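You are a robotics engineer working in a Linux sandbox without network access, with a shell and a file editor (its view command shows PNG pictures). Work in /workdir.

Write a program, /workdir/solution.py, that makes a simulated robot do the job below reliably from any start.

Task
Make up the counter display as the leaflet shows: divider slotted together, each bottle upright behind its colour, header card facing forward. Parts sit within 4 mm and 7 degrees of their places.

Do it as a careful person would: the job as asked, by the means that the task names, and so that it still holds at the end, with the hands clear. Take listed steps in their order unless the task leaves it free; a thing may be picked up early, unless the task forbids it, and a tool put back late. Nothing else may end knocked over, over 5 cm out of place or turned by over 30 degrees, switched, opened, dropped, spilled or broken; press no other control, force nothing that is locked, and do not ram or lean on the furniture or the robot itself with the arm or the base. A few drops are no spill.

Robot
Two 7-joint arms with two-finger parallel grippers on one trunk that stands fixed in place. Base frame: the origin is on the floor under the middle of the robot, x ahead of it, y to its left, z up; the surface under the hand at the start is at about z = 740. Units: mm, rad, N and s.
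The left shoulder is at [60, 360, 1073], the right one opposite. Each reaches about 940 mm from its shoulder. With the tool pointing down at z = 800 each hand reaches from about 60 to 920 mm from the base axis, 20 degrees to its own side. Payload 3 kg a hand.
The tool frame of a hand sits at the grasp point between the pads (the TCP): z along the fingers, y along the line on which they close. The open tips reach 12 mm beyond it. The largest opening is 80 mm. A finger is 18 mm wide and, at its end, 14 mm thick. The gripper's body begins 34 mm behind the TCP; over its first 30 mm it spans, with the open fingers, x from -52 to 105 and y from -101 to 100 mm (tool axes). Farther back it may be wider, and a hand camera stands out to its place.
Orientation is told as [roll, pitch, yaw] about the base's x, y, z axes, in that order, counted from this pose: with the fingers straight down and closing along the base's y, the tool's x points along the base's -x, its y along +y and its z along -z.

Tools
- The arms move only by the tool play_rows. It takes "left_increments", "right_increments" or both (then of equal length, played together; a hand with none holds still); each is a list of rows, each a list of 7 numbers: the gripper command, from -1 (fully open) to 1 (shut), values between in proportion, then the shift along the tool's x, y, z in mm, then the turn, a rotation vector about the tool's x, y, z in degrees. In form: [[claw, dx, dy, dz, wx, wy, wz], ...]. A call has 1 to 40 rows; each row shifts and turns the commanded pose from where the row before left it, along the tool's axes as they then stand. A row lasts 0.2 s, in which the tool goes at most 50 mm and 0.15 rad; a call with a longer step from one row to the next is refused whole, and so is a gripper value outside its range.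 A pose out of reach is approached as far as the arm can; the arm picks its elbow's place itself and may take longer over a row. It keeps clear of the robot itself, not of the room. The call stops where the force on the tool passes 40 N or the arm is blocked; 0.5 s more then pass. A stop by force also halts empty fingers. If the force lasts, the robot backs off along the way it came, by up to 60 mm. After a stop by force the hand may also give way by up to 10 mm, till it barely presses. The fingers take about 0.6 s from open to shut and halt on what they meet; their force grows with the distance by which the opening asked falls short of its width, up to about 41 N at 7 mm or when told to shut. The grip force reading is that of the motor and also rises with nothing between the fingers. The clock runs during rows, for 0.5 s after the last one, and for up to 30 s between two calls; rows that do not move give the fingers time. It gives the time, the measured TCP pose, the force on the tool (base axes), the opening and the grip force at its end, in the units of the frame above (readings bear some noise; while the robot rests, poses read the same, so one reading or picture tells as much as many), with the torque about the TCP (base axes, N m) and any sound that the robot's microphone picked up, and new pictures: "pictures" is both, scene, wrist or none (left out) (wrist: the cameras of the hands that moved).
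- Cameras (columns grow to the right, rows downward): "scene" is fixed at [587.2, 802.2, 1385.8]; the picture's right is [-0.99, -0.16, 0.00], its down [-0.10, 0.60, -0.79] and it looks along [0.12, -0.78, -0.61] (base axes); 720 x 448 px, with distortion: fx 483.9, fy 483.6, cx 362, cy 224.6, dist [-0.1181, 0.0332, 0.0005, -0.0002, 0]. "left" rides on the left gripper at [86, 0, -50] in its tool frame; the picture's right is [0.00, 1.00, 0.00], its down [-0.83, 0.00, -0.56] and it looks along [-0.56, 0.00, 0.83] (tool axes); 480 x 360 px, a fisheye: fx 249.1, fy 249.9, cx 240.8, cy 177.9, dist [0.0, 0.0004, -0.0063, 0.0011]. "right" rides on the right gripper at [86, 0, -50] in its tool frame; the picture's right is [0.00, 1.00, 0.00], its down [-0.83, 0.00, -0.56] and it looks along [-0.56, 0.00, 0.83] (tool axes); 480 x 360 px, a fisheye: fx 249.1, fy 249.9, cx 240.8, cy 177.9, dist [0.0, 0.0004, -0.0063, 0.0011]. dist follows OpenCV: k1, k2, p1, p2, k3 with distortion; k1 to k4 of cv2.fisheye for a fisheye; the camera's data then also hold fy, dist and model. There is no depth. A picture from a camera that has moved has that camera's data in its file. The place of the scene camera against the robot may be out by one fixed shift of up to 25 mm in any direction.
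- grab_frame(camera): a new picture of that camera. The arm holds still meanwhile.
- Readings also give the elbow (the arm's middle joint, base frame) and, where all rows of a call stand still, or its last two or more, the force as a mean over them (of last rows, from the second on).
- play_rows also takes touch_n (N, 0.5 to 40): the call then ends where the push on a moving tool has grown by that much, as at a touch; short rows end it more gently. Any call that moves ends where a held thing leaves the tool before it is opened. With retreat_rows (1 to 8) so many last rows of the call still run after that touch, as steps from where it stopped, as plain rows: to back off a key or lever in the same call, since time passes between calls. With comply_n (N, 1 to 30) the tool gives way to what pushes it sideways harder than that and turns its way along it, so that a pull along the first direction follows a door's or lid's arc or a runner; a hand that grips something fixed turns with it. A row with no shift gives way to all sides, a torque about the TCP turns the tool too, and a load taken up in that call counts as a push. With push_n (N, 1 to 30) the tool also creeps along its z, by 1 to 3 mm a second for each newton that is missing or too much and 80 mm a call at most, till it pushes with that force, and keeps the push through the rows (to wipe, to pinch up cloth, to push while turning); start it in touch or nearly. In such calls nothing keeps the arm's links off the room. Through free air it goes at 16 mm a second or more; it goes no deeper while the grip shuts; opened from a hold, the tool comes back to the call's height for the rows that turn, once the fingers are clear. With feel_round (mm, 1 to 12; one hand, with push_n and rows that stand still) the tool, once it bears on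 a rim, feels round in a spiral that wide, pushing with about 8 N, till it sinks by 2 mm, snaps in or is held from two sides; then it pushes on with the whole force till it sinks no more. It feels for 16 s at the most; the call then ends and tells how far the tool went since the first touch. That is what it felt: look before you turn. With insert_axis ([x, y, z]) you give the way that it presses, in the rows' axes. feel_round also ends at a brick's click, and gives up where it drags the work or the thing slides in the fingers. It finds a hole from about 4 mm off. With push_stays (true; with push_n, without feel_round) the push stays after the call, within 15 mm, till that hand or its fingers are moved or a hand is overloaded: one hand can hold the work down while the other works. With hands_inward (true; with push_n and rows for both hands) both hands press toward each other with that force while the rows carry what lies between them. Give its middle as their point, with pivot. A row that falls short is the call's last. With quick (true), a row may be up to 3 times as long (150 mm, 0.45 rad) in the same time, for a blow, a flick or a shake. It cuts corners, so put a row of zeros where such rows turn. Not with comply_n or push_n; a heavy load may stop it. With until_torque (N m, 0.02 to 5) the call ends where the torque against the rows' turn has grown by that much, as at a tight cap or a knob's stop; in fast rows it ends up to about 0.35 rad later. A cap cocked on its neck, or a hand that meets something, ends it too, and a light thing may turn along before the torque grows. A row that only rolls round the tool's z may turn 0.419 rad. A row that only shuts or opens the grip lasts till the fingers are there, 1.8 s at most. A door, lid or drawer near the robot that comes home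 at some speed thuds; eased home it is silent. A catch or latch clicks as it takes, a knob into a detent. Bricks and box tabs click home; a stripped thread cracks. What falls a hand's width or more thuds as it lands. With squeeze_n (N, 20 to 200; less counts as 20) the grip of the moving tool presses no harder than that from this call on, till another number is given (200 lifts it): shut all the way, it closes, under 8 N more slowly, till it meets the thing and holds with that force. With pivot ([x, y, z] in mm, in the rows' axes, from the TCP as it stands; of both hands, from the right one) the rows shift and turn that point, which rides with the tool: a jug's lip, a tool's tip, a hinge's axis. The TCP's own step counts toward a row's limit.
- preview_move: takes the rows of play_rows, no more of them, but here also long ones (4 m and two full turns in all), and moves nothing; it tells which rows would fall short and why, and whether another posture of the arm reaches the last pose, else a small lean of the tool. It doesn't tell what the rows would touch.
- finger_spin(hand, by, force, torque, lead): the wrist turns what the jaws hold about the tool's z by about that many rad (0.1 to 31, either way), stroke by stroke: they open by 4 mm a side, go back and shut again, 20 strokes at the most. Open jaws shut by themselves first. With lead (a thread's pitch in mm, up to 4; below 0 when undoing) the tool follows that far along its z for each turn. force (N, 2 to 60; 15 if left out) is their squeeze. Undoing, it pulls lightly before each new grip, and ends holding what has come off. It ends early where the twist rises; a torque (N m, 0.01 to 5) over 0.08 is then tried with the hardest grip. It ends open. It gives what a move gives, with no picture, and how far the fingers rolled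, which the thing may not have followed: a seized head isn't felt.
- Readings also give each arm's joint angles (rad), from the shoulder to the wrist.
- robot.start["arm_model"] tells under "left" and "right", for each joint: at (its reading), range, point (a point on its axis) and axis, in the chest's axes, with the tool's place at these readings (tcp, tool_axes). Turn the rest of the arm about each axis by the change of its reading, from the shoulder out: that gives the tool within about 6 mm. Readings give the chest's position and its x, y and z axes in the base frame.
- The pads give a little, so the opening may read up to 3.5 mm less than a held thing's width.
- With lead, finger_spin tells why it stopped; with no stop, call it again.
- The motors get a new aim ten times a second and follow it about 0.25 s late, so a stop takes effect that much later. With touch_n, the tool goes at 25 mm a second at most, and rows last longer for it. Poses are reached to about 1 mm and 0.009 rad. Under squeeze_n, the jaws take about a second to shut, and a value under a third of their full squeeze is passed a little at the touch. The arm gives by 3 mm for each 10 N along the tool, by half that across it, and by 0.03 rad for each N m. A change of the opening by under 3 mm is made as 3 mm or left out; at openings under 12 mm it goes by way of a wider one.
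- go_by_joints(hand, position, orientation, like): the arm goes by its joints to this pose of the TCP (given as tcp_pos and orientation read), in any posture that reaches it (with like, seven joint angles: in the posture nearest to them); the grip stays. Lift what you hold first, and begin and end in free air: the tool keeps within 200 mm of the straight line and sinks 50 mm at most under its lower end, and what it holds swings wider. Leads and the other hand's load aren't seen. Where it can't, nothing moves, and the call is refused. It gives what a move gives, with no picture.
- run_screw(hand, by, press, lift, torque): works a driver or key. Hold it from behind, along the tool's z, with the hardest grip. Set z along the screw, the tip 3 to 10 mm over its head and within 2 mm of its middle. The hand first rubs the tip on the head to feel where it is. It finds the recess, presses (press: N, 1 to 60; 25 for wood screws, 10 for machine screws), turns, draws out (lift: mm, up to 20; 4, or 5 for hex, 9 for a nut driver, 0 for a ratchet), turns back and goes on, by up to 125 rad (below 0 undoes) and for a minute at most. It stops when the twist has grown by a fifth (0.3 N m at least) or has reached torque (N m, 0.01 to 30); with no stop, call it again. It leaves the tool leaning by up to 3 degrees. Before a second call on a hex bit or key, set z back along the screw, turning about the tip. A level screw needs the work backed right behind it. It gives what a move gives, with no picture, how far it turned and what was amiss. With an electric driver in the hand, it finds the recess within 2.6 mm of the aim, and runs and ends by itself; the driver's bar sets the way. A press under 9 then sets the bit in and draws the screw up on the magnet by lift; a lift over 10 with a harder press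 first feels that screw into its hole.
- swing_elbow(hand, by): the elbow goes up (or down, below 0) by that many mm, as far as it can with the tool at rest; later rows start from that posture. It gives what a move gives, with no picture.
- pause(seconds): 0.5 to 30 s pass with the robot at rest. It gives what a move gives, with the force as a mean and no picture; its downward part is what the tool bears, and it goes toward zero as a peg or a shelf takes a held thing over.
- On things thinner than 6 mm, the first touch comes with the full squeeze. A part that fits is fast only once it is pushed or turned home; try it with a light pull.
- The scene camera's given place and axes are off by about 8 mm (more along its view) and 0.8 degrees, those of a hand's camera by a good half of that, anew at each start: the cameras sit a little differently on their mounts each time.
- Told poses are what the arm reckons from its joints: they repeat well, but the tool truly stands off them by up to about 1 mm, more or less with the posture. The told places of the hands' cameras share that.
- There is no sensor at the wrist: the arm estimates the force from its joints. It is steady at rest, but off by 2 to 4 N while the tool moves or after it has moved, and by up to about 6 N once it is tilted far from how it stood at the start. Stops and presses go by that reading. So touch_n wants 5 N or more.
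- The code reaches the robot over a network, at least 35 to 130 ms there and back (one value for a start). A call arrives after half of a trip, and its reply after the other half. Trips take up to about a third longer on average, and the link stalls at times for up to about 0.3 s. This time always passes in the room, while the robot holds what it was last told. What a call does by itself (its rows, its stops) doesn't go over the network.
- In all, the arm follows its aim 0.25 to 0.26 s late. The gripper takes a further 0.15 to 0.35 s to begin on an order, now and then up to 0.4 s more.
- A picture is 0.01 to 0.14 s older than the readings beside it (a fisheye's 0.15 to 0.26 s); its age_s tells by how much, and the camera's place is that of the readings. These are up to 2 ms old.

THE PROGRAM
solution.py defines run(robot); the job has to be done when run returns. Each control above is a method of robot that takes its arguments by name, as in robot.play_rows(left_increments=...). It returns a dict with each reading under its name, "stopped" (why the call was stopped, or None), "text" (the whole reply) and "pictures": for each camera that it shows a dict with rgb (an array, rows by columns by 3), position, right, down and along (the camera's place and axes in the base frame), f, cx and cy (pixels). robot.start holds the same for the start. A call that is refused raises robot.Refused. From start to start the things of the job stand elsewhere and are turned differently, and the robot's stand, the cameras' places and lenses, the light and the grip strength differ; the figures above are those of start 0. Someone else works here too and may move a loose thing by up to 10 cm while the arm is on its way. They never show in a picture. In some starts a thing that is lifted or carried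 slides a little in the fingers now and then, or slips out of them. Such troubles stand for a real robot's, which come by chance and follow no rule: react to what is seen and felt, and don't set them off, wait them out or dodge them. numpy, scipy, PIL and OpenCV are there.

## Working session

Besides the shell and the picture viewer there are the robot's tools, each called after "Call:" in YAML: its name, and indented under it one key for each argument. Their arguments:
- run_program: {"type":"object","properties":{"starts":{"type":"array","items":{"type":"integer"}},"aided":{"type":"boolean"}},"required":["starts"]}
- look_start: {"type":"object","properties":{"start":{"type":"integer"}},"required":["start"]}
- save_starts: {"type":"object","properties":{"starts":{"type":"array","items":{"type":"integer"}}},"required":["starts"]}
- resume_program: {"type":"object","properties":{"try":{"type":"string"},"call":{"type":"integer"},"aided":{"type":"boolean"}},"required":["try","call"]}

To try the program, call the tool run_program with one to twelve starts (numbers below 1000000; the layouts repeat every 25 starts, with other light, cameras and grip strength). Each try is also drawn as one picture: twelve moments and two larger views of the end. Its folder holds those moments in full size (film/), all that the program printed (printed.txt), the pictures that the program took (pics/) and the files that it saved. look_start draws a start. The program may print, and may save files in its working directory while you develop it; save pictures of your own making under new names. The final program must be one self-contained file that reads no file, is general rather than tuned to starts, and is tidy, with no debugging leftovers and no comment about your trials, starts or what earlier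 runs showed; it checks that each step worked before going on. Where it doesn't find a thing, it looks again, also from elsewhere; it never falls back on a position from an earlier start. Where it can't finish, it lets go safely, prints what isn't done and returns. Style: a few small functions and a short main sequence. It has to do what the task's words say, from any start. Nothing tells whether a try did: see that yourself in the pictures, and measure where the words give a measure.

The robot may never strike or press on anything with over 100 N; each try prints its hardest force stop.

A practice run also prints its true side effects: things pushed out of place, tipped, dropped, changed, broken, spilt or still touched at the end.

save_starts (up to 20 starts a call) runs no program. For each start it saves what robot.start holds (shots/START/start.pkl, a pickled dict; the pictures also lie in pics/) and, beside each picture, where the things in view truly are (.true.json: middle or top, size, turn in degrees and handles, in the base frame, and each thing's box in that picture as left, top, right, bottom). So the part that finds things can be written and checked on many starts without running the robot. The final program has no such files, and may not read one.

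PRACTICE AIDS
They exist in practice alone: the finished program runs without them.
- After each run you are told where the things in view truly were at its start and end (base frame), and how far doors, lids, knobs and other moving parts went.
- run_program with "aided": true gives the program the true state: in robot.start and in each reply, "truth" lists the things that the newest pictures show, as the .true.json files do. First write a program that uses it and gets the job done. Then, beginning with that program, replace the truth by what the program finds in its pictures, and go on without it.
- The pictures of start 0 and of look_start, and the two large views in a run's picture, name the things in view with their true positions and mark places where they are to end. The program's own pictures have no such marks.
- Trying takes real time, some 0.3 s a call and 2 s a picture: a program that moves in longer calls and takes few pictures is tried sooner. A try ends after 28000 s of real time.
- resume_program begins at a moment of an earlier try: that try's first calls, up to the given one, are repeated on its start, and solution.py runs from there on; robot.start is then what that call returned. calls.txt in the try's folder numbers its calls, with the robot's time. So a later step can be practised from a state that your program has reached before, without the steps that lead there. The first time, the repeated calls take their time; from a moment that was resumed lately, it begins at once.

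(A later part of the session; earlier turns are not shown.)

```bash
cd /workdir && cat src/p5*.py
```

```text
# ---------------------------------------------------------------- what is where

class Holder:
    """The box or the stand: its pose, and the poses in its frame of the parts that are in it."""

    def __init__(self, name, shape, pattern):
        self.name, self.shape, self.pattern = name, shape, pattern
        self.place = self.home = self.settled = None
        self.parts, self.shifted = {}, False

    def contents(self, but=None):
        return [(CARDS.get(name, BOTTLE), self.place @ local) for name, local in self.parts.items() if name != but]

    def things(self, but=None):
        return [(self.shape, self.place)] * (self is not but) + self.contents(but)


class Bottle:
    def __init__(self, colour, place):
        self.colour, self.place = colour, place

    def middle(self):
        return self.place @ pose(z=57)


class Scene:
    """What is known of the table."""

    def __init__(self):
        self.box, self.stand = Holder('box', BOX, BOX_PATTERN), Holder('stand', STAND, STAND_PATTERN)
        self.slots = {name: pose(0, y, 8) for name, y in zip(CARDS, SLOTS)}
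        self.stand.parts = dict(self.slots)
        self.bottles, self.misses, self.tried_grips, self.handled, self.homes = [], [], [], set(), {}
        self.labels = self.spots = self.edge = self.end = None
        self.fixtures = np.empty((0, 3))
        self.bounds = (280, -640), (1060, 660)

    def missing(self, colour):
        """How many bottles of this colour are neither in the box nor known to be on the table."""
        known = [self.labels[cell[1]] for cell in self.box.parts if cell not in CARDS]
        known += [bottle.colour for bottle in self.bottles]
        return (len(ROWS) if colour in COLOURS else 1) - known.count(colour)

    def inset(self, points):
        """How far these points lie within the table's front edge and left end."""
        return np.minimum(points[..., 0] - self.edge, self.end - points[..., 1])

    def loose(self, but=None):
        return [(BOTTLE, bottle.place) for bottle in self.bottles if bottle is not but]

    def things(self, but=None):
        """Everything as (shape, pose) pairs, but for one holder, part or bottle."""
        return self.box.things(but) + self.stand.things(but) + self.loose(but)

    def obstacles(self, but=None):
        return np.r_[cloud(self.things(but)), self.fixtures]


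def cloud(things):
    """Points that stand for these (shape, pose) pairs as obstacles."""
    return np.concatenate([np.empty((0, 3)), *(apply(place, shape.points[::1 if shape is BOTTLE else 5])
                                               for shape, place in things)])


def crowding(room, places, obstacles):
    """How deep the obstacle points reach into the room at each of these poses."""
    centres = places[..., :2, 3].reshape(-1, 2)
    near = obstacles[((obstacles[:, :2] > centres.min(0) - 190) & (obstacles[:, :2] < centres.max(0) + 190)).all(1)]
    local = (near - places[..., None, :3, 3]) @ places[..., :3, :3]
    return room.depth(local).max(-1, initial=0)


def trouble(arm, hands, obstacles, lift=0, margin=0, room=HAND_ROOM):
    """0 for hand poses that the arm reaches, also that much higher, without touching anything."""
    hands = np.asarray(hands)
    low_enough = obstacles[obstacles[:, 2] > hands[..., 2, 3].min() - 60]
    wrist_room = np.linalg.norm(low_enough - arm.wrist(hands)[..., None, :], axis=-1).min(-1, initial=200)
    return (np.maximum(arm.strain(hands, margin), arm.strain(pose(z=lift) @ hands, margin))
            + crowding(room, hands, low_enough) + np.maximum(70 * (2 - hands[..., 2, 2]) - wrist_room, 0))


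def facing(arm, place):
    """This place, turned along the arm's bearing."""
    return pose(*place[:3, 3], yaw=arm.bearing(place))


def low_way(arm, scene, target):
    """Hand poses that take the load to above the target, rising no sooner and no higher than the things in its way ask."""
    obstacles, room, height = scene.obstacles(), LOAD_ROOMS[arm.load], arm.aim[2, 3]
    level, way = np.array([arm.aim, *arm.way(arm.aim, at_height(target, height), 25)]), []
    for index in range(1, len(level)):
        for needed in np.arange(height, 1090, 8):
            ahead = np.array([at_height(hand, needed) for hand in level[index - 1:index + 2]])
            loads = ahead @ arm.in_hand
            if (min(apply(load, room.points)[:, 2].min() for load in loads) > TABLE - 6
                    and crowding(HAND_ROOM, ahead, obstacles).max() == crowding(room, loads, obstacles).max() == 0):
                break
        if index == len(level) - 1:
            needed = max(needed, target[2, 3])
        if needed > height + 1:
            way += [at_height(level[index - 1], each) for each in (height, needed)[index == 1:]]
            height = needed
    return [arm.within_reach(hand) for hand in (*way, at_height(level[-1], height))]


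def open_spot(arm, scene, hands=None, turns=(-100,)):
    """A pose for the held card on the nearest open table, and one from which the other hand's camera faces it there.

    The hand needs room at these poses in the card's frame, or else all along the card.
    """
    helper, shape, obstacles = arm.other, arm.load, scene.obstacles()
    hands = np.array(hands or [pose(x, 0, 32) for x in (-shape.half_length, 0, shape.half_length)])
    lack = shape.half_length + 60 - np.minimum(KDTree(obstacles[:, :2]).query(scene.spots)[0], scene.inset(scene.spots))
    costs = np.linalg.norm(scene.spots - (arm.aim @ arm.in_hand)[:2, 3], axis=1) + 6 * np.maximum(lack, 0)
    found, least = None, np.inf
    for index, turn in itertools.product(costs.argsort(), turns):
        if costs[index] >= least:
            break
        sight = facing(helper, pose(*scene.spots[index], TABLE))
        place, eye = sight @ pose(yaw=turn), sight @ pose(-250, 0, 260, pitch=-30)
        cost = costs[index] + 100 * (helper.strain(eye) + trouble(arm, place @ hands, obstacles, 210).max())
        if cost < least:
            found, least = (place, eye), cost
    return found


def holds(shape):
    """Where a card can be gripped, as (pose with z pointing out of it, its size from there, the thickness gripped).

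    That is over any edge, or from a face across a strip's width. The header's front has to face the usual way.
    """
    x, z = shape.half_length, shape.height / 2
    sides = [(pose(pitch=pitch), x, z, 3) for pitch in (0, 180)] + [(pose(pitch=pitch), z - 5, x, 3) for pitch in (90, -90)]
    sides += [(pose(roll=roll), x, 1.5, shape.height) for roll in (90, -90) if shape is not HEADER]
    return [(pose(z=z) @ turn @ pose(share * along, 0, out, yaw=yaw), 2 * out, thickness) for turn, along, out, thickness in sides
            for share in np.linspace(-0.8, 0.8, 7) for yaw in ((0,) if shape is HEADER else (0, 180))]


def hook(hold, size, thickness, depth, roll, pitch):
    """The opening and the hand poses that put a finger under a card's edge and raise the card into line with the hand."""
    gap = min(thickness + 13 + 4 * round(1.15 * depth * np.tan(np.radians(abs(roll))) / 4), 80)
    aside, far_edge = np.sign(roll) * (gap - thickness - 6) / 2, hold @ pose(z=-size)
    return gap, np.array([far_edge @ pose(roll=roll * (1 - rest)) @ pose(z=size) @ pose(roll=roll * rest)
                          @ pose(0, -aside * rest, 12 - depth, pitch=pitch) for rest in np.linspace(1, 0, 7 if roll else 1)])


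def lies_flat(shape, place):
    return apply(place, shape.points)[:, 2].max() < TABLE + 9


def loose_grip(arm, scene, shape, place):
    """The best untried way to take a card that has fallen: the opening, the hand's way, its hold and the thickness gripped.

    A card that lies flat needs room for a whole fingertip under it.
    """
    solids = (apply(at, each.filling()) for each, at in scene.things() if each is not BOTTLE)
    obstacles, card, options = np.concatenate([scene.obstacles(), *solids]), apply(place, shape.filling(4)), []
    depths, pitches = ((22,), [0]) if lies_flat(shape, place) else ((22, 14, 8), np.arange(-45, 46, 15))
    for (hold, size, thickness), depth in itertools.product(holds(shape), depths):
        up, off_centre = (place @ hold)[2, :3], np.linalg.norm(hold[:3, 3] - (0, 0, shape.height / 2))
        for roll, pitch in grid(np.arange(-70, 71, 10) if thickness == 3 else [0], pitches):
            r, p = np.radians([roll, pitch])
            upright = up[0] * np.sin(p) + (up[2] * np.cos(r) - up[1] * np.sin(r)) * np.cos(p)
            if upright > 0.65 and roll * up[1] <= 0 and depth * np.cos(r) > 7.5 + 3 * abs(np.sin(r)):
                drawback = (roll / 40) ** 2 + (pitch / 50) ** 2 + 3 * (1 - upright) + 20 / depth + off_centre / 50
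                options.append((drawback, hold, size, thickness, depth, roll, pitch))
    for _, hold, size, thickness, depth, roll, pitch in sorted(options, key=lambda option: option[0]):
        gap, way = hook(place @ hold, size, thickness, depth, roll, pitch)
        room = close_room(gap, 0)
        hand = apply(way[0], room.points)
        if (not ((scene.inset(hand) > -4) & (hand[:, 2] < TABLE)).any()
                and all(apart(way[0], tried) > 12 for tried in scene.tried_grips)
                and crowding(close_room(gap, gap - 2), way[0], card) == 0
                and trouble(arm, way[[0, -1]], obstacles, 60, room=room).max() == 0):
            log('loose grip', _, numbers(hold), thickness, gap, depth, roll, pitch, 'of', len(options))  #D
            return gap, way, hold @ pose(z=12 - depth, pitch=pitch), thickness
    return None


def routes_to_edge(scene, start):
    """Ways from a point to the table's front edge or left end, as (x, y, turn) in even steps, the shortest first."""
    def line(first, last):
        return np.linspace(first, last, int(np.linalg.norm((last - first) * (1, 1, 2)) / 20) + 2)[1:]

    front, left, start, turns = scene.edge + 35, scene.end - 35, np.r_[start, 0], (0, 22, -22, 45)
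    goals = np.r_[grid([front], np.arange(left - 90, -300, -40), turns), grid(np.arange(front + 90, 860, 40), [left], turns)]
    bends = start + grid((0, -100), (0, 100, -100, 200, -200), [0])
    return sorted((np.r_[[start], line(start, bend), line(bend, goal)]
                   for bend in bends if scene.inset(bend) > 35 or (bend == start).all() for goal in goals), key=len)


def drag_way(arm, scene, shape, place):
    """The hand's way for dragging a lying card the first stretch toward an edge of the table where it can be gripped."""
    obstacles, middle = scene.obstacles(), apply(place, (0, 0, shape.height / 2))
    room = Blocks((-shape.half_length - 6, shape.half_length + 6, -90, 90, -6, shape.height + 6))
    centred = pose(*-middle) @ place

    @functools.cache
    def will_do(x, y, turn):
        end = pose(x, y, middle[2], yaw=turn) @ centred
        return shape is not HEADER or not lies_flat(shape, place) or loose_grip(arm, scene, shape, end) is not None

    for route in routes_to_edge(scene, middle[:2]) if abs(place[2, 1]) > 0.8 else ():
        moves = np.array([pose(x, y, middle[2], yaw=turn) for x, y, turn in route])
        squeezed = crowding(room, moves @ centred, obstacles)
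        if squeezed.max() < squeezed[0] + 3 and squeezed[-1] == 0 and will_do(*route[-1]):
            ways = np.array([moves[:12] @ pose(z=13.5, yaw=yaw) for yaw in range(0, 360, 30)])
            troubles = trouble(arm, ways, obstacles, 60).max(1) + np.abs(arm.twist(ways)).max(1) / 1000
            if troubles.min() < 1:
                log('drag', route[[0, min(len(route), 12) - 1, -1]])  #D
                return ways[troubles.argmin()]
    raise Unfinished('a card was dropped where the hand has no grip on it')


def card_places(name):
    """The poses in the box that will do for this card."""
    return [PLACES[name]] if name == 'header' else [PLACES[name], PLACES[name] @ pose(yaw=180)]


def cell_places(row, column):
    """The poses of a bottle in a cell that put the fingers between its neighbours, the camera in front first."""
    return [pose(COLUMNS[column], ROWS[row], FLOOR, yaw=yaw) for yaw in (45, 135, -45, -135)]


def entries(shape, places):
    """For each of these poses in the box, the hand poses that put a thing there: at the end, and tipped on the way in."""
    pitch = 4 * np.sign(GRIPS[shape][0, 3])
    stages = pose(), pose(z=30, pitch=pitch), pose(z=30, pitch=-pitch * (shape is SHORT))
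    return np.array([[place @ stage @ GRIPS[shape] for stage in stages] for place in places])


def easiest(arm, scene, shape, places):
    """Of these poses in the box, the one at which the hand has the most reach and room."""
    obstacles = np.r_[cloud(scene.stand.things() + scene.loose()), scene.fixtures]
    troubles = trouble(arm, scene.box.place @ entries(shape, places), obstacles, 120).max(1)
    return places[(troubles + np.arange(len(places)) / 100).argmin()]


def jobs_at_box(scene, left, right):
    """For each arm, the hand poses in the box's frame that it still needs, as groups of equally good choices."""
    cards = [entries(CARDS[name], (card_places(name) * 2)[:2]) for name in CARDS if name not in scene.box.parts]
    cells = [entries(BOTTLE, cell_places(row, column)[:2])[:, :1] for row in (0, 1) for column in (0, 3)]
    return (left, np.array(cards)), (right, np.array(cells))


def between(start, end, count=7):
    first, last = numbers(start), numbers(end)
    last[YAW] = first[YAW] + wrap(last[YAW] - first[YAW])
    return np.array([pose(*each) for each in np.linspace(first, last, count)])


WALL_GRIPS = [pose(x, y, z, yaw=yaw + turn) for turn in (0, 180) for x, y, z, yaw in (
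    *((x, -49, 47, 0) for x in COLUMNS[[1, 2, 0, 3]]), *((x, y, 47, 90) for x in (-91, 91) for y in ROWS),
    *((x, 49, 63, 0) for x in COLUMNS))]


def box_drag(arms, start, end, obstacles):
    """An arm and a grip on a wall by which the box can be slid from start to end, or None."""
    way = between(start, end)
    squeezed = crowding(BOX_ROOM, way, obstacles)
    if squeezed.max() > squeezed[0] + 1:
        return None
    for grip, arm in itertools.product(WALL_GRIPS, arms):
        hands = way @ grip
        if np.ptp(arm.twist(hands)) < 180 and arm.strain(hands).max() == 0 and trouble(arm, hands, obstacles, 130).max() == 0:
            return arm, grip
    return None


def plan_box(scene, left, right, obstacles):
    """The least move of the box after which both arms have reach and room to fill it.

    Gives the trouble that remains, the box's pose, and the arm and grip that slide it there (none: it stays).
    """
    needs, free = jobs_at_box(scene, left, right), [arm for arm in (left, right) if not arm.load]
    start = scene.box.place
    x, y, _, _, _, yaw = numbers(start)
    front = cloud([(BOX, scene.box.home), (STAND, scene.stand.home), *scene.loose()])[:, 0].min() - 40

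    def remaining(box):
        return (sum(trouble(arm, box @ hands, obstacles, 120, 6).max(2).min(1).max() for arm, hands in needs)
                + max(front - apply(box, BOX.points[::20])[:, 0].min(), 0))

    best, least = (start, ()), remaining(start) - 4
    moves = grid(np.arange(-260, 21, 10), np.arange(-200, 201, 10), np.arange(-90, 91, 15))
    efforts = (np.hypot(*moves.T[:2]) + 0.8 * np.abs(moves[:, 2])) / 40
    for effort, (dx, dy, turn) in zip(np.sort(efforts), moves[efforts.argsort()]):
        if effort >= least:
            break
        if max(np.hypot(x + dx - arm.shoulder[0], y + dy - arm.shoulder[1]) for arm in (left, right)) > 800:
            continue
        box = pose(x + dx, y + dy, TABLE, yaw=yaw + turn)
        if effort + sum(arm.strain(box @ hands, 6).max(2).min(1).max() for arm, hands in needs) < least:
            cost = effort + remaining(box)
            if cost < least and (drag := box_drag(free, start, box, obstacles)):
                best, least = (box, drag), cost
    log('plan', numbers(best[0] @ inverse(pose(x, y, TABLE)))[5] - yaw, (best[0] - start)[:2, 3], remaining(best[0]))  #D
    return remaining(best[0]), *best


def plan_stand(stand, left):
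    """Where the stand has to be, drawn along its length, for the left arm to reach all that is in it."""
    grips = np.array([place @ GRIPS[HEADER] for place in (pose(0, SLOTS[4], 8), HEADER_ASIDE)])
    for pull in (0, *range(20, 220, 10)):
        place = stand.place @ pose(y=-pull)
        if left.strain(pose(z=120) @ place @ grips).max() <= (0 if pull else 5):
            break
    return place


def cap_grip(lean):
    """The hand on a bottle's cap, leaning so far from its axis, with the fingertips clear of the bottle's shoulder."""
    angle = np.radians(abs(lean))
    return pose(z=81.5 + 12 * np.cos(angle) + 9 * np.sin(angle), pitch=lean)


def bottle_grip(arm, place, obstacles):
    """The best hand pose for a bottle at this pose, and its drawback: 0 for the best kind of grip without trouble.

    A standing bottle is best taken from above; for a far one the hand leans toward the robot. A lying one is best
    taken aslant from its tip, since it can then be stood up at once, and else from above, leaning clear of its neighbours.
    """
    if is_upright(place):
        options = [(2 * (lean > 0) + lean / 100, facing(arm, place) @ pose(yaw=turn) @ cap_grip(lean))
                   for lean in range(0, 45, 5)
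                   for turn in ((180, 165, 195, 150, 210) if lean else (0, 30, -30, 60, -60, 90, -90))]
    else:
        aslant = pose(z=1.5) @ place @ cap_grip(-45)
        options = [(2 * (abs(arm.twist(aslant)) > 110), aslant)]
        for z, turn, roll, pitch in grid([50, 25, 90], [0, 180], [0, 18, -18], [0, 25]):
            hand = place @ pose(z=z, pitch=-90) @ pose(roll=roll, pitch=pitch, yaw=turn) @ pose(z=0.4 * abs(roll))
            options.append((1 + (abs(roll) + pitch) / 50, hand))
    drawbacks, hands = map(np.array, zip(*options))
    drawbacks = drawbacks + trouble(arm, hands, obstacles, 50, 0 if is_upright(place) else 20)
    return hands[drawbacks.argmin()], drawbacks.min()


def resting_places(arm, spot):
    """The poses on a spot that the load can be given: upright if the hold allows, else a bottle's tip toward the robot."""
    spot = facing(arm, pose(*spot, TABLE))
    if arm.in_hand[2, 2] > 0.5:
        return [spot @ pose(yaw=turn) for turn in (heading(arm.aim) - arm.bearing(arm.aim), 0, 180)]
    return [spot @ pose(yaw=turn) @ (LYING if arm.load is BOTTLE else FLAT) for turn in (180, 135, 225)]


def free_place(arm, scene, near, keep_from):
    """Where to put the load down, so that the hand has room now and the right hand easily takes a bottle later."""
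    obstacles, right = scene.obstacles(), min(arm, arm.other, key=lambda each: each.outward)
    footprints = KDTree(obstacles[:, :2])
    distances = np.array([np.linalg.norm(scene.spots - place[:2, 3], axis=1) for place in (near, *keep_from)])
    for spot in scene.spots[np.argsort(distances[0] + 6 * np.maximum(220 - distances[1:], 0).sum(0))]:
        for place in resting_places(arm, spot):
            if (footprints.query(apply(place, arm.load.points)[:, :2])[0].min() > 25
                    and trouble(arm, arm.holding(place), obstacles, 50) == 0
                    and (arm.load is not BOTTLE or bottle_grip(right, place, obstacles)[1] == 0)):
                return place
    raise Unfinished('there is no free spot on the table')
```

```bash
cd /workdir && cat src/p6*.py
```

```text
# ---------------------------------------------------------------- finding things

def over(arm, place, height, turn=0):
    """A pose from which the arm's camera looks down on this place."""
    return arm.within_reach(pose(*place[:2, 3], height, yaw=heading(place) + turn))


def locate(view, shape, place, blockers, free=ON_TABLE):
    """Fits a yellow or brown thing that stands near this pose. Gives the pose and how well its outline matches."""
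    place = search_edges(view, shape, place, {X: 14, Y: 14, YAW: 4}, blockers, by_colour=True)
    place, quality = fit(view, shape, place, free, blockers, by_colour=True)
    return fit(view, shape, place, free, blockers)[0], quality


def reach(arm, scene, hand):
    """Takes the hand to this pose, keeping what it carries low over the table."""
    if arm.load and not arm.is_near(hand):
        arm.other.park()
        arm.go(*low_way(arm, scene, hand), hand, step=25)
    else:
        arm.travel(hand)


def look_round(arm, *holders):
    """Views that cover the arm's half of the table, and the ground close round these holders."""
    views, turn = [], next(arm.glances)
    hands = [pose(x, y * arm.outward, 1080, yaw=turn) for x, y in ((480, 330), (720, 330), (720, 100), (480, 100))]
    hands += [over(arm, facing(arm, holder.place), 1060, turn + side) for holder in holders for side in (90, -90)]
    arm.get_ready(80)
    for hand in hands:
        arm.travel(hand)
        views.append(arm.look())
    return views


def whole_table(scene, views):
    return Plan(views, *scene.bounds, 5)


def erase(views, things):
    for view, thing in itertools.product(views, things):
        view.erase(*thing)


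def list_bottles(scene, views, yaws=()):
    """Notes the loose bottles that these views show, the clearest of each colour."""
    scene.bottles = []
    for colour, place in whole_table(scene, views).bottles(yaws, scene.misses):
        is_fixture = (np.linalg.norm(scene.fixtures[:, :2] - apply(place, (0, 0, 57))[:2], axis=1) < (12 if is_upright(place) else 40)).any()
        if scene.missing(colour) and not is_fixture:
            scene.bottles.append(Bottle(colour, place))


def survey(left, right, scene):
    """Finds the stand, the box and the bottles, and calibrates both cameras on the box."""
    views = {arm: look_round(arm) for arm in (left, right)}
    all_views = views[left] + views[right]
    for holder in (scene.stand, scene.box):
        holder.place, score = whole_table(scene, all_views).best(holder.pattern, np.arange(-180, 180, 4))
        log(holder.name, numbers(holder.place), score)  #D
        if score < 0.5:
            raise Setback(f'the {holder.name} is not in sight')
        erase(all_views, holder.things())
    list_bottles(scene, all_views)
    first, second = (calibrate_camera(arm, scene, views[arm]) for arm in (right, left))
    if abs(heading(inverse(first) @ second)) > 90:
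        raise Setback("the box's front can't be told from its back")
    list_bottles(scene, all_views)
    if len(scene.bottles) < 2:
        raise Setback('the bottles are not in sight')
    map_table(scene, all_views, views[left] + views[right])
    search(left, scene, scene.stand)
    scene.box.home, scene.stand.home = scene.box.place, scene.stand.place
    scene.bounds = scene.spots[0] - 130, scene.spots[-1] + 130


def map_table(scene, high_views, views):
    """Notes the table's edges, the fixtures, the spots for putting things down, and where unneeded bottles belong."""
    places = np.array([place[:2, 3] for _, place in scene.things()])
    (front, right), (back, left) = places.min(0), places.max(0)
    scene.edge, scene.end = table_corner(views, front, left)
    log('edge', scene.edge, scene.end)  #D
    fixtures = whole_table(scene, high_views).fixtures()
    scene.fixtures = fixtures[(fixtures[:, 0] > front + 100) & (BOX_ROOM.depth(apply(inverse(scene.box.place), fixtures)) < -25)]
    scene.spots = grid(np.arange(front, back, 15), np.arange(right - 160, scene.end - 70, 15))
    scene.homes = {bottle.colour: bottle.place for bottle in scene.bottles if bottle.colour not in COLOURS}


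def sight_box(views, box, blockers):
    """Fits the box in view after view, each time from what the earlier ones have shown.

    Gives the summed quality of the sightings, the camera's mounting error, the box's pose and the misfit.
    """
    mount, misfit, sightings, qualities = np.eye(4), np.inf, {}, {}
    for view in views * 2:
        view.camera = view.told @ mount
        seen, qualities[view] = locate(view, BOX, box, blockers, range(6))
        points = view.outline(BOX, seen, blockers)[0][::4]
        sightings.pop(view, None)
        if qualities[view] > 0.8 and len(points) > 60:
            sightings[view] = view, points, view.project(apply(seen, points))
            mount, box, misfit = calibrate(list(sightings.values()), box)
    log('sight', np.array(list(qualities.values())), len(sightings))  #D
    return sum(qualities[view] for view in sightings), mount, box, misfit


def calibrate_camera(arm, scene, views):
    """Adds views of the box from four sides to learn how the camera sits. Gives the box's pose, the right way round."""
    box, near_views = scene.box, []
    blockers = scene.things(but=box)
    for turn, side, height in ((100, 35, 890), (35, -35, 1040), (-35, 35, 890), (-100, -35, 1040)):
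        hand = arm.within_reach(facing(arm, box.place) @ pose(z=height - TABLE, yaw=turn * arm.outward) @ pose(y=side))
        if crowding(HAND_ROOM, hand, cloud(blockers)) > 0:
            hand[2, 3] = 940
        arm.travel(hand)
        near_views.append(arm.look())
    views[:0] = sorted(near_views, key=lambda view: -view.told[2, 3])
    quality, mount, place, misfit = max((sight_box(views, box.place @ pose(yaw=turn), blockers) for turn in (0, 180)),
                                        key=lambda result: result[0])
    log('mount', numbers(mount), 'box', numbers(place), quality, misfit)  #D
    if quality < 4 or misfit > 1:
        raise Setback(f"the {arm.side} camera's pictures of the box don't agree")
    arm.mount, box.place = mount, place
    for view in views:
        view.camera = view.told @ mount
    return place


def measure(arm, scene, holder, view, place):
    """Where the view shows the box or the stand near this pose, and how sure that is."""
    holder.place, before = place, holder.place
    blockers = scene.things(but=holder) + arm.carried()
    holder.place = before
    place, _ = locate(view, holder.shape, place, blockers)
    return place, agreement(view, holder.shape, place, blockers)


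def search(arm, scene, holder):
    """Looks for the box or the stand from high up, round where it was last seen, till one view is sure or three agree."""
    views, places, (x, y, _, _, _, yaw) = [], [], numbers(holder.place)
    for turn in (0, 50, -50, 100, -100):
        arm.travel(over(arm, facing(arm, holder.place), 1060, turn))
        views.append(arm.look())
        views[-1].blockers += arm.carried()
        erase(views[-1:], [thing for other in (scene.box, scene.stand) if other is not holder for thing in other.things()])
        patch = Plan(views, (x - 260, y - 260), (x + 260, y + 260), 4)
        guesses = holder.place, patch.best(holder.pattern, yaw + np.arange(-45, 46, 3))[0]
        place, sureness = best(measure(arm, scene, holder, views[-1], guess) for guess in guesses)
        log('search', holder.name, numbers(place)[[0, 1, 5]], sureness)  #D
        places += [place] * (sureness > 0.35)
        if sureness > 0.65 or sum(apart(place, each) < 2 for each in places) > 2:
            holder.place = place
            return
    raise Setback(f'the {holder.name} is not in sight')


def confirm(arm, scene, holder, hand):
    """Goes to this hand pose and measures the box or the stand from there. Gives the view."""
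    for doubt in (0.55, 0):
        reach(arm, scene, hand)
        view, expected = arm.look(), holder.place
        place, sureness = measure(arm, scene, holder, view, expected)
        log('confirm', holder.name, numbers(place)[[0, 1, 5]], 'moved', numbers(inverse(expected) @ place)[[0, 1, 5]], sureness)  #D
        if sureness >= doubt and apart(place, expected) < 7:
            holder.place = place
            return view
        search(arm, scene, holder)
        if apart(holder.place, expected) > 5:
            break
    raise Setback(f'the {holder.name} is not where it was')


def find_card(arm, scene, holder, name, local, spot, turn, spans, least=0.45):
    """Looks for a card at this pose in the box or the stand, from above a spot in its frame, and takes note of it."""
    shape = CARDS[name]
    arm.get_ready(80)
    for glance in (0, 20, -20):
        hand = over(arm, holder.place @ local @ spot, 1030 if shape is HEADER else 940, turn + glance)
        view, expected = confirm(arm, scene, holder, hand), holder.place @ local
        blockers = scene.things(but=name)
        place, quality = fit(view, shape, search_edges(view, shape, expected, spans, blockers), sorted({Y, *spans}), blockers)
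        log('find_card', name, numbers(inverse(holder.place) @ place), quality)  #D
        if quality > least:
            if abs((inverse(expected) @ place)[0, 3]) < 2.5:
                place = shifted(place, [X], -(inverse(expected) @ place)[0, 3])
            holder.parts[name] = inverse(holder.place) @ place
            return True
    holder.parts.pop(name, None)
    return False


def is_in_slot(arm, scene, name):
    """Looks whether a card stands in its slot, into which it may also have dropped back."""
    stand, spot = scene.stand, pose(-20 if name == 'header' else 10, -15)
    span, least = (8, 0.45) if name in stand.parts else (22, 0.6)
    scene.slots[name] = stand.parts.get(name, scene.slots[name])
    return find_card(arm, scene, stand, name, scene.slots[name], spot, 45, {X: span, ROLL: 3}, least)


def find_fallen(arm, scene, name):
    """Looks from all round for a card that has been dropped, first from high up and then from nearer. Gives its pose."""
    shape, middle, glance = CARDS[name], arm.last_held, next(arm.glances)
    arm.get_ready(80)
    for height, radius in ((1080, 240), (1000 if shape is HEADER else 960, 60)):
        views = []
        for turn in range(-140, 141, 70):
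            arm.travel(arm.within_reach(facing(arm, at_height(middle, height)) @ pose(yaw=turn + glance - 45) @ pose(-70)))
            views.append(arm.look())
        erase(views, [thing for thing in scene.things() if thing[0] in (STAND, SHORT, LONG)])
        middle, score = CardSearch(views, shape).around(middle[:3, 3], radius)
        log('fallen', numbers(middle), score)  #D
    if score < 0.3:
        raise Setback(f'the {name} was dropped and is not in sight')
    return middle @ pose(z=-shape.height / 2)


def measure_flat(arm, scene, name, place):
    """Measures a strip that lies flat near this pose. Gives it as a thing of its own, with its top toward -y."""
    shape = CARDS[name]
    corners = zip(apply(FLAT, shape.low), apply(FLAT, shape.high))
    strip = Holder(name, Blocks(*(np.transpose(pair).ravel() for pair in corners)), flat_pattern(shape))
    strip.place = pose(*apply(place, (0, 0, 29))[:2], TABLE, yaw=numbers(place)[YAW])
    view = confirm(arm, scene, strip, over(arm, facing(arm, strip.place), 900))
    log('sides', [fit(view, strip.shape, strip.place @ pose(yaw=turn), ON_TABLE, scene.things())[1] for turn in (0, 180)])  #D
    strip.place = best(fit(view, strip.shape, strip.place @ pose(yaw=turn), ON_TABLE, scene.things()) for turn in (0, 180))[0]
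    return strip


def read_labels(arms, scene):
    """The colours on the box's front, from its -x end."""
    patches = [grid(x + np.arange(-12, 13, 3), [-51.5], np.arange(33, 42, 2)) for x in COLUMNS]
    hues = [np.empty((0, 2))] * len(patches)
    for turn in (0, 35, -35, 60, -60):
        hand = scene.box.place @ pose(y=-50, yaw=90 + turn) @ pose(-60, 0, 200)
        arm = min(arms, key=lambda arm: arm.strain(hand))
        view = confirm(arm, scene, scene.box, arm.within_reach(hand))
        for index, patch in enumerate(patches):
            points = apply(scene.box.place, patch)
            points = points[view.sees(points, scene.things())]
            if len(points):
                hues[index] = np.r_[hues[index], hue_of(sample(view.smooth, view.project(points)[None])[0])]
        if min(map(len, hues)) > 15:
            seen = [np.median(each, axis=0) for each in hues]
            log('labels', np.array(seen).ravel() * 100)  #D
            return min(itertools.permutations(COLOURS),
                       key=lambda order: np.square(np.subtract(seen, [HUES[colour] for colour in order])).sum())
    raise Unfinished("the colours on the box can't be read")


def find_bottles(arm, scene):
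    """Looks over the table anew for the loose bottles, with the other hand's camera too if one is missing."""
    views = []
    for each in (arm,) if arm.other.load else (arm, arm.other):
        views += look_round(each, scene.box)
        erase(views, scene.box.things() + scene.stand.things())
        list_bottles(scene, views, range(0, 360, 10))
        if not any(map(scene.missing, COLOURS)):
            break


def measure_standing(view, colour, place, blockers, span):
    """Where the view shows a bottle upright near this pose, and how well it matches (0 if the colour is another)."""
    for share in (1, 0.3):
        place = search_edges(view, BOTTLE, place, {X: share * span, Y: share * span}, blockers)
    place, quality = fit(view, BOTTLE, place, (X, Y), blockers)
    log('  bottle', colour, place[:2, 3], quality, view.share(colour, apply(place, ring(10, 88))))  #D
    return place, quality * (view.share(colour, apply(place, ring(10, 88))) > 0.6)


def spot_bottle(view, colour, near, blockers):
    """Where the view shows a bottle round this place, upright or on its side, and how well its edges and colours match."""
    erase([view], blockers)
    patch, spans = Plan([view], near[:2, 3] - 130, near[:2, 3] + 130, 2), {Y: 4, Z: 10, ROLL: 4}
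    standing, first_score = patch.best(standing_pattern(colour), [0])
    standing, first = measure_standing(view, colour, standing, blockers, 8)
    lying, second_score = patch.best(lying_pattern(colour), np.arange(0, 360, 4))
    lying, second = fit(view, BOTTLE, search_edges(view, BOTTLE, lying @ LYING, spans, blockers), list(spans), blockers)
    log('  spot', colour, 'up', standing[:2, 3], first_score, first, 'lying', apply(lying, (0, 0, 57))[:2], second_score, second)  #D
    return best([(standing, first + first_score), (lying, second + second_score)])


def measure_bottle(arm, scene, bottle):
    """Measures a loose bottle from where the hand is."""
    view, blockers = arm.look(), scene.things(but=bottle)
    if is_upright(bottle.place):
        place, quality = measure_standing(view, bottle.colour, bottle.place, blockers, 14)
        if quality > 0.42:
            bottle.place = place
            return
    place, quality = spot_bottle(view, bottle.colour, bottle.middle(), blockers)
    if quality < 1.52:
        scene.misses.append(bottle.place)
        find_bottles(arm, scene)
        raise Setback(f'a {bottle.colour} bottle is not where it was')
    bottle.place = place


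def find_bottle(arm, scene, bottle):
    arm.get_ready(48)
    arm.travel(over(arm, facing(arm, bottle.middle()), 930, 30 * (len(scene.misses) % 2)))
    measure_bottle(arm, scene, bottle)


def is_filled(arm, scene, cell):
    """Looks whether a bottle of the right colour stands in this cell, and takes note of it."""
    box = scene.box
    local = box.parts.setdefault(cell, easiest(arm, scene, BOTTLE, cell_places(*cell)))
    arm.open(48)
    for height in (45, 100):
        view = confirm(arm, scene, box, box.place @ local @ GRIPS[BOTTLE] @ pose(z=height))
        place, quality = measure_standing(view, scene.labels[cell[1]], box.place @ local, scene.things(but=cell), 4)
        if quality > 0.35 and apart(place, box.place @ local) < 5:
            return True
    del box.parts[cell]
    return False
```

```bash
cd /workdir && sed -n 1,370p src/p7*.py
```

```text
# ---------------------------------------------------------------- handling

def close_on(arm, hand, thickness, onward=()):
    """Comes down along the fingers onto this pose and grips something that thick, which may yield along an onward way.

    A strip is squeezed lightly across its width.
    """
    start, gap = arm.aim, 40 * (1 - arm.claw)
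    arm.go(hand @ pose(z=(inverse(hand) @ start)[2, 3]), step=15)
    if arm.move(hand, step=10, touch_n=8):
        arm.open(0, squeeze_n=20 if thickness > 50 else 200)
        arm.move(*onward, step=8, touch_n=20)
        if max(thickness - 4, 1) < arm.gap < thickness + 1.5:
            return
        arm.open(gap)
    arm.go(arm.aim @ inverse(hand) @ start, step=15)
    raise Setback('a grip missed')


def let_go(arm, gap, clearance):
    arm.open(gap)
    arm.load = None
    arm.go(arm.aim @ pose(z=clearance), step=12)


def set_down(arm, scene, near, keep_from):
    """Puts the load on the free spot nearest to one place and well away from others. Gives its pose there."""
    place = free_place(arm, scene, near, keep_from)
    log('set down', numbers(arm.holding(place)))  #D
    reach(arm, scene, pose(z=40 if arm.load in CARDS.values() else 26) @ arm.holding(place))
    arm.move(pose(z=-6) @ arm.holding(place), step=4, touch_n=5)
    let_go(arm, arm.gap + 21, 45)
    return place


# ---------------------------------------------------------------- the box and the stand

def grip_holder(arm, scene, holder, grip, thickness):
    """Grips what is at this pose in the frame of the box or the stand, after a last look from just above it."""
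    arm.open(thickness + 19)
    confirm(arm, scene, holder, holder.place @ grip @ pose(z=35))
    close_on(arm, holder.place @ grip, thickness)


def slide(arm, scene, holder, goal, grip, thickness):
    """Slides the box or the stand over the table."""
    confirm(arm, scene, holder, over(arm, holder.place, 945, heading(grip)))
    grip_holder(arm, scene, holder, grip, thickness)
    arm.move(*(between(holder.place, goal)[1:] @ grip), step=14)
    place = arm.pose @ inverse(grip)
    holder.place, holder.shifted = pose(*place[:2, 3], TABLE, yaw=heading(place)), True
    let_go(arm, thickness + 19, 35)
    confirm(arm, scene, holder, over(arm, holder.place, 945, heading(grip)))


def place_box(left, right, scene):
    """Slides the box to where both arms can work in it, after taking bottles out of its way."""
    stand = scene.stand
    on_stand = [(STAND, pose()), (HEADER, HEADER_ASIDE), *((CARDS[name], local) for name, local in stand.parts.items())]
    stand_things = [(shape, base @ local) for shape, local in on_stand for base in (stand.place, plan_stand(stand, left))]
    for cleared in range(4):
        remaining, place, drag = plan_box(scene, left, right, np.r_[cloud(scene.loose() + stand_things), scene.fixtures])
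        if remaining < 6 or cleared == 3 or right.load:
            break
        bottle = min(scene.bottles, key=lambda each: apart(each.place, place))
        move_bottle(right, scene, bottle, bottle.place, keep_from=[place])
    if drag:
        slide(drag[0], scene, scene.box, place, drag[1], 3)
    scene.box.settled = scene.box.place


def keep_box_in_reach(left, right, scene):
    if apart(scene.box.place, scene.box.settled) > 15:
        place_box(left, right, scene)


def pull_stand(arm, scene):
    """Draws the stand toward the arm, if the header is out of reach."""
    goal = plan_stand(scene.stand, arm)
    if apart(goal, scene.stand.place) > 10:
        slide(arm, scene, scene.stand, goal, pose(0, SLOTS[0], 48), 3)


def stand_back(arm, scene):
    """Slides the empty stand back to where it stood."""
    if scene.stand.shifted and not scene.stand.parts and apart(scene.stand.place, scene.stand.home) > 25:
        slide(arm, scene, scene.stand, scene.stand.home, pose(0, SLOTS[0], 26), 19)


# ---------------------------------------------------------------- the cards

def take_card(arm, scene, name):
    stand, shape = scene.stand, CARDS[name]
    grip_holder(arm, scene, stand, stand.parts[name] @ GRIPS[shape], 3)
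    x, _, z, _, pitch, _ = numbers(inverse(arm.pose) @ stand.place @ stand.parts[name])
    arm.load, arm.in_hand = shape, pose(x, 0, z, pitch=pitch)


def header_aside(arm, scene):
    """Slides the header along its slot, out of the way of the hand that takes the strips."""
    stand = scene.stand
    if not is_in_slot(arm, scene, 'header'):
        raise Setback('the header is not in its slot')
    take_card(arm, scene, 'header')
    lifted, aside = pose(0, SLOTS[4], 15), HEADER_ASIDE @ pose(z=1, roll=-1)
    way = lifted @ pose(stand.parts['header'][0, 3]), lifted @ pose(-80), aside
    arm.move(*(arm.holding(stand.place @ local) for local in way), step=8)
    released, expected = arm.pose @ arm.in_hand, stand.place
    let_go(arm, 22, 35)
    stand.parts['header'] = HEADER_ASIDE @ pose(roll=-2)
    search(arm, scene, stand)
    if apart(stand.place, expected) > 5:
        stand.parts['header'], stand.shifted = inverse(stand.place) @ released, True
        raise Setback('the stand moved along with the header')


def pinch_flat(arm, scene, strip):
    """Takes a strip that lies flat by its long edges, with a light grip. Tells whether there was room for that."""
    shape = CARDS[strip.name]
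    turns = [pose(yaw=turn) for turn in (0, 180)]
    grips = np.array([turn @ pose(x, 0, 12) for turn in turns for x in ((-21, -28) if shape is SHORT else (22, -22))])
    troubles = trouble(arm, strip.place @ grips, scene.obstacles(), 60)
    log('pinch', troubles)  #D
    if troubles.min() > 12:
        return False
    grip = grips[troubles.argmin()]
    arm.open(76)
    confirm(arm, scene, strip, strip.place @ grip @ pose(z=70))
    arm.go(strip.place @ grip @ pose(z=8), step=15)
    arm.move(strip.place @ grip @ pose(z=-5), step=1, touch_n=5)
    arm.go(arm.aim @ pose(z=0.5))
    arm.open(0, squeeze_n=20)
    if not 54 < arm.gap < 60:
        let_go(arm, 76, 60)
        raise Setback('a grip missed')
    arm.load, arm.in_hand = shape, inverse(grip) @ FLAT @ pose(yaw=heading(grip))
    return True


def take_loose(arm, scene, shape, gap, way, hold, thickness):
    """Takes a card that leans, lies on something or juts out over the table's edge."""
    arm.open(gap)
    arm.travel(way[0] @ pose(z=50))
    scene.tried_grips.append(way[0])
    close_on(arm, way[0], thickness, way[1:])
    arm.load, arm.in_hand = shape, inverse(hold)
    arm.move(pose(z=40) @ arm.aim, step=8, touch_n=10)


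def drag(arm, way, gap):
    """Presses the fingertips, this far apart, on a lying card and drags it along."""
    arm.open(gap)
    arm.travel(pose(z=20) @ way[0])
    arm.move(pose(z=-8) @ way[0], step=2, touch_n=5)
    arm.move(*(at_height(hand, arm.aim[2, 3]) for hand in way[1:]), step=8, push_n=8)
    arm.last_held = arm.aim = arm.pose


def lay_flat(arm, scene):
    """Stands the held strip on open table and tips it over."""
    hanging = apply(arm.in_hand, arm.load.points)
    height = max(-hanging[:, 2].min(), 12)
    hand = open_spot(arm, scene)[0] @ pose(-hanging[:, 0].mean(), -height / 2, height)
    reach(arm, scene, pose(z=25) @ hand)
    arm.move(pose(z=-10) @ hand, step=4, touch_n=5)
    let_go(arm, arm.gap + 20, 2)
    arm.go(arm.aim @ pose(y=20 + height / 5), arm.aim @ pose(y=30 + height / 5, z=50), step=8)


def turn_upright(arm, scene):
    """Has the other hand take the flat strip by its end and turn it upright, and takes it back from above."""
    helper, shape = arm.other, arm.load
    end = pose(shape.half_length - 4, 0, 12, pitch=90) @ pose(yaw=180)
    meeting = pose(520, 60 * arm.outward, 1010, yaw=-90 * arm.outward)
    reach(arm, scene, meeting)
    hand, in_hand = arm.pose @ arm.in_hand @ end, inverse(GRIPS[shape] @ pose(z=12))
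    helper.open(24)
    helper.go(hand @ pose(z=200), hand @ pose(z=45))
    try:
        close_on(helper, hand, 3)
        helper.load, helper.in_hand = shape, inverse(end)
        let_go(arm, 80, 130)
        helper.go(helper.holding(meeting @ in_hand), step=20)
        arm.open(22)
        close_on(arm, meeting, 3)
        arm.load, arm.in_hand = shape, in_hand
    finally:
        let_go(helper, 24, 45)
        helper.go(helper.aim @ pose(z=180))
        helper.park()


def is_held_deep(arm, view):
    """Whether the held strip's top edge, which passes close by the camera, shows at full width against the dark pads."""
    pixels = view.project(apply(arm.pose, grid([-10], np.arange(-13, 13.1, 0.2), [-9, -5, -1]))).reshape(-1, 3, 2)
    red = uniform_filter1d(sample(view.smooth, pixels)[..., 0] * (sample(view.warmth, pixels) > 0.2), 3, axis=0)
    darkest, brightest = (extreme(red, 25, axis=0, mode='constant') for extreme in (minimum_filter1d, maximum_filter1d))
    pads = np.percentile(sample(view.smooth, pixels)[..., 0], 20, axis=0)
    return (darkest > np.maximum(1.5 * pads, 0.85 * brightest)).any()


def finds_corner(arm, view):
    """Measures the held card by its lower corner against the table. Tells whether that is about where it should be."""
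    along, across = np.arange(-9, 9, 0.1), np.arange(-5, 5.1, 0.1)
    points = apply(arm.pose @ arm.in_hand, grid(along - arm.load.half_length, across, [0]))
    warmth = sample(view.warmth, view.project(points).reshape(len(along), -1, 2))
    ridge = warmth.max(1)
    rise = ridge[20:] - ridge[:-20]
    if ridge[0] > -0.1 or rise.max() < 0.35:
        log('no corner', ridge[0], rise.max())  #D
        return False
    inside = warmth[rise.argmax() + 20]
    x, y = along[rise.argmax() + 10], across[inside > (inside.max() + ridge[0]) / 2].mean()
    log('corner', x, y, rise.max(), ridge[0])  #D
    arm.in_hand = arm.in_hand @ pose(x, y)
    return True


def side_view(arm, scene, eye):
    """The held card as the other hand's camera shows it from this pose."""
    arm.other.swing(eye)
    view = arm.other.look()
    arm.other.park()
    view.blockers += [(hand_in_view(arm.gap), arm.pose), *scene.things()]
    return view


def seen_from_side(arm, view):
    """How the held card sits between the fingers."""
    shape = arm.load
    face = grid(np.arange(3 - shape.half_length, shape.half_length - 2, 4), [0], np.arange(3, 56, 4))

    def rated(guess, spans):
        place, quality = fit(view, shape, search_edges(view, shape, guess, spans), (X, Z, PITCH))
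        return place, quality + view.share('orange', apply(place, face))

    slid = grid([4, -10, -24], np.arange(-12, 91, 6) * -np.sign(GRIPS[shape][0, 3]))
    place, score = best(rated(arm.pose @ pose(z=z, pitch=pitch) @ inverse(GRIPS[shape]), {X: 24, Z: 10, PITCH: 4})
                        for z, pitch in slid)
    usual, usual_score = rated(arm.pose @ arm.in_hand, {X: 8, Z: 4, PITCH: 2})
    log('from side', numbers(inverse(arm.pose) @ place @ GRIPS[shape])[[0, 2, 4]], score, 'near', numbers(inverse(arm.pose) @ usual @ GRIPS[shape])[[0, 2, 4]], usual_score)  #D
    return inverse(arm.pose) @ (usual if usual_score > score - 0.08 or score < 1.2 else place)


def shift_grip(arm, place, *hands):
    """Lets the card stand at this pose between barely open fingers, moves them through these poses and grips again."""
    arm.open(8)
    arm.move(*hands, step=6)
    arm.open(0)
    arm.in_hand = inverse(arm.pose) @ place


def roll_level(arm, place):
    """Sets a card that has slid on its lowest corner and rolls it level about that, so that it turns between the fingers.

    Tells whether it then stands at this pose on the table.
    """
    tilt, gripped = np.degrees(np.arctan2(arm.in_hand[0, 2], arm.in_hand[2, 2])), inverse(arm.in_hand)[:3, 3]
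    corner = pose(np.sign(tilt) * arm.load.half_length)
    tilted = (place @ corner @ pose(angle / 4, pitch=angle) @ inverse(corner) for angle in np.linspace(tilt, 0, 9))
    way = [pose(*apply(card, gripped), yaw=heading(place)) for card in tilted]
    arm.go(at_height(way[0], arm.aim[2, 3]), pose(z=35) @ way[0], step=25)
    arm.move(*way, step=5, touch_n=16)
    return apart(arm.pose, way[-1]) < 5 and not arm.move(pose(z=-9) @ way[-1], step=2, touch_n=9)


def grip_afresh(arm, scene):
    """Looks at the held card from the side. If it has slid, stands it between barely open fingers and grips it anew.

    Tells whether that was needed.
    """
    (place, eye), grip = open_spot(arm, scene), GRIPS[arm.load]
    for count in range(8):
        reach(arm, scene, at_height(place @ grip, TABLE + 240))
        arm.in_hand = seen_from_side(arm, side_view(arm, scene, eye))
        x, _, z, _, pitch, _ = numbers(arm.in_hand @ grip)
        if abs(x) < 7 and abs(z) < 4 and abs(pitch) < 2.5:
            arm.in_hand = pose(x) @ inverse(grip)
            return count > 0
        if roll_level(arm, place):
            shift_grip(arm, place, place @ grip)
    raise Unfinished("a card doesn't stay straight between the fingers")


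def quarter_turns(arm, scene):
    """Sees which way up the held header hangs. Gives the number of quarter turns by which it is off, and their sign."""
    place, eye = open_spot(arm, scene)
    reach(arm, scene, at_height(place @ GRIPS[HEADER], TABLE + 260))
    middles = np.array([arm.in_hand @ pose(z=85, pitch=turn) for turn in (0, 90, 180, 270)])
    scores = CardSearch([side_view(arm, scene, eye)], HEADER).scores(arm.pose @ middles, 9)
    arm.in_hand = middles[scores.argmax()] @ pose(z=-85)
    quarters = round(np.degrees(np.arctan2(arm.in_hand[0, 2], arm.in_hand[2, 2])) / 90)
    log('quarters', quarters, scores)  #D
    return abs(quarters), np.sign(quarters)


def turn_header(arm, scene):
    """Turns the held header top up: stood on the table, it is gripped anew by a corner for each quarter turn."""
    quarters, side = quarter_turns(arm, scene)
    hands = [pose(75 * side, 0, 160, pitch=45 * side), pose(-75 * side, 0, 160, pitch=-45 * side), GRIPS[HEADER]]
    place = open_spot(arm, scene, hands, range(-160, 180, 30))[0]
    for count in range(quarters, -1, -1):
        width, height = (170, 177) if count % 2 else (177, 170)
        standing = place @ pose(z=height / 2, pitch=90 * side * count) @ pose(z=-85)
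        if count == quarters:
            reach(arm, scene, pose(z=95) @ arm.holding(standing))
        arm.go(*(pose(z=z) @ arm.holding(standing) for z in (95, 20)), step=20)
        arm.move(pose(z=-15) @ arm.holding(standing), step=3, touch_n=7)
        corner = place @ pose(side * (width / 2 - 15), 0, height - 15)
        grips = (corner, corner @ pose(pitch=45 * side)) if count else (place @ GRIPS[HEADER],)
        shift_grip(arm, standing, pose(*arm.aim[:3, 3], yaw=heading(place)), *grips)
        arm.go(pose(z=95 if count else 10) @ arm.aim, step=20)


def lookout(arm, place):
    """A hand pose near the held card's place from which the camera sees both the card and the whole box beside it."""
    beside = -np.copysign(75, arm.mount[0, 3])
    offsets = {LONG: [(-55, beside, 196)], SHORT: [(-55, 0, 126)], HEADER: [(0, 40, 125), (-60, 40, 125), (-60, 0, 125)]}
    return arm.within_reach(min((arm.holding(place @ pose(*offset)) for offset in offsets[arm.load]), key=arm.strain))


def way_in(shape, slot):
    """A card's way into the box as (x, y, z, pitch) of its leading lower corner, counted from where that ends.

    That corner dips in first and finds its wall. A short strip straddles the long one, which stands at the x given
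    as slot, and rocks it upright onto the midline before it slides into its notch. The header finds the box's raised back.
    """
    if shape is LONG:
        return [(-5, 0, 54, 4), (-5, 0, 39, 4), (5.5, 0, 39, 4), (5.5, 0, 39, 0), (4.5, 0, 33, 0), (4, 0, 3, 0)]
    if shape is SHORT:
        return [(slot, 9, 61, 4), (slot, 9, 50, 4), (-2.5, 9, 48, 4), (-2.5, 9, 43, 4), (3.5, 9, 43, 4), (3.5, 9, 43, 0),
                (2.5, 9, 32, 0), (2, 9, 30.3, 2.3), (3, 9, 33.7, -2.3), (2.5, 9, 32, 0), (2.5, 0, 32, 0), (2.5, 0, 3, 0)]
    return [(-4.5, -2.5, 64, 2), (-4.5, -2.5, 49, 2), (-4.5, 3.5, 49, 2), (-4.5, 3, 42, 2), (3.5, 2.5, 42, 2),
            (3, 2.5, 42, 0), (1.5, 1, 35, 0), (1, 0.5, 3, 0)]


def find_notch(arm, scene, view, local):
    """How far the long strip's notch lies from where it is expected, as x and y of the short strip at this pose in the box."""
    expected, blockers = scene.box.place @ PLACES['long strip'], scene.things(but='long strip') + arm.carried()
    place, quality = fit(view, LONG, search_edges(view, LONG, expected, {Y: 4.5}, blockers), ON_TABLE, blockers)
    log('long', numbers(inverse(expected) @ place), quality)  #D
    if quality < 0.4:
        raise Setback("the long strip doesn't stand")
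    return (inverse(scene.box.place @ local) @ place @ inverse(PLACES['long strip']) @ local)[:2, 3].clip((-5, -1.5), (5, 1.5))


def height_over(arm, place):
    return (inverse(place) @ arm.pose @ arm.in_hand)[2, 3]


def work_home(arm, place, above_floor):
    """Lowers a card that is well inside the box to the floor. Where it jams, it is eased off and moved to and fro."""
    for _ in range(4):
        if arm.is_at(above_floor) or arm.move(above_floor, step=5, touch_n=7):
            arm.move(pose(z=-9) @ above_floor, step=1.5, touch_n=5)
        log('seated', numbers(inverse(place) @ arm.pose @ arm.in_hand))  #D
        if height_over(arm, place) < 2.5:
            break
        eased = at_height(above_floor, arm.pose[2, 3] + 1.5)
        arm.go(*(eased @ pose(x, y) for x, y in ((0, 0), (2.5, 0), (-2.5, 0), (0, 0), (0, 1.5), (0, -1.5), (0, 0))), step=1)


def lower_card(arm, place, slot):
    """Lowers the held card into the box, with a halt at each bend of its way. Tells whether it came down to the floor.

    A short strip leads with the corner that tilts the long one least, goes on to rock that upright if it binds,
    and leaves it upright if it has to come out again.
    """
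    end = -1 if slot > 0.5 else np.sign(GRIPS[arm.load][0, 3])
    corner = pose(end * arm.load.half_length)
```

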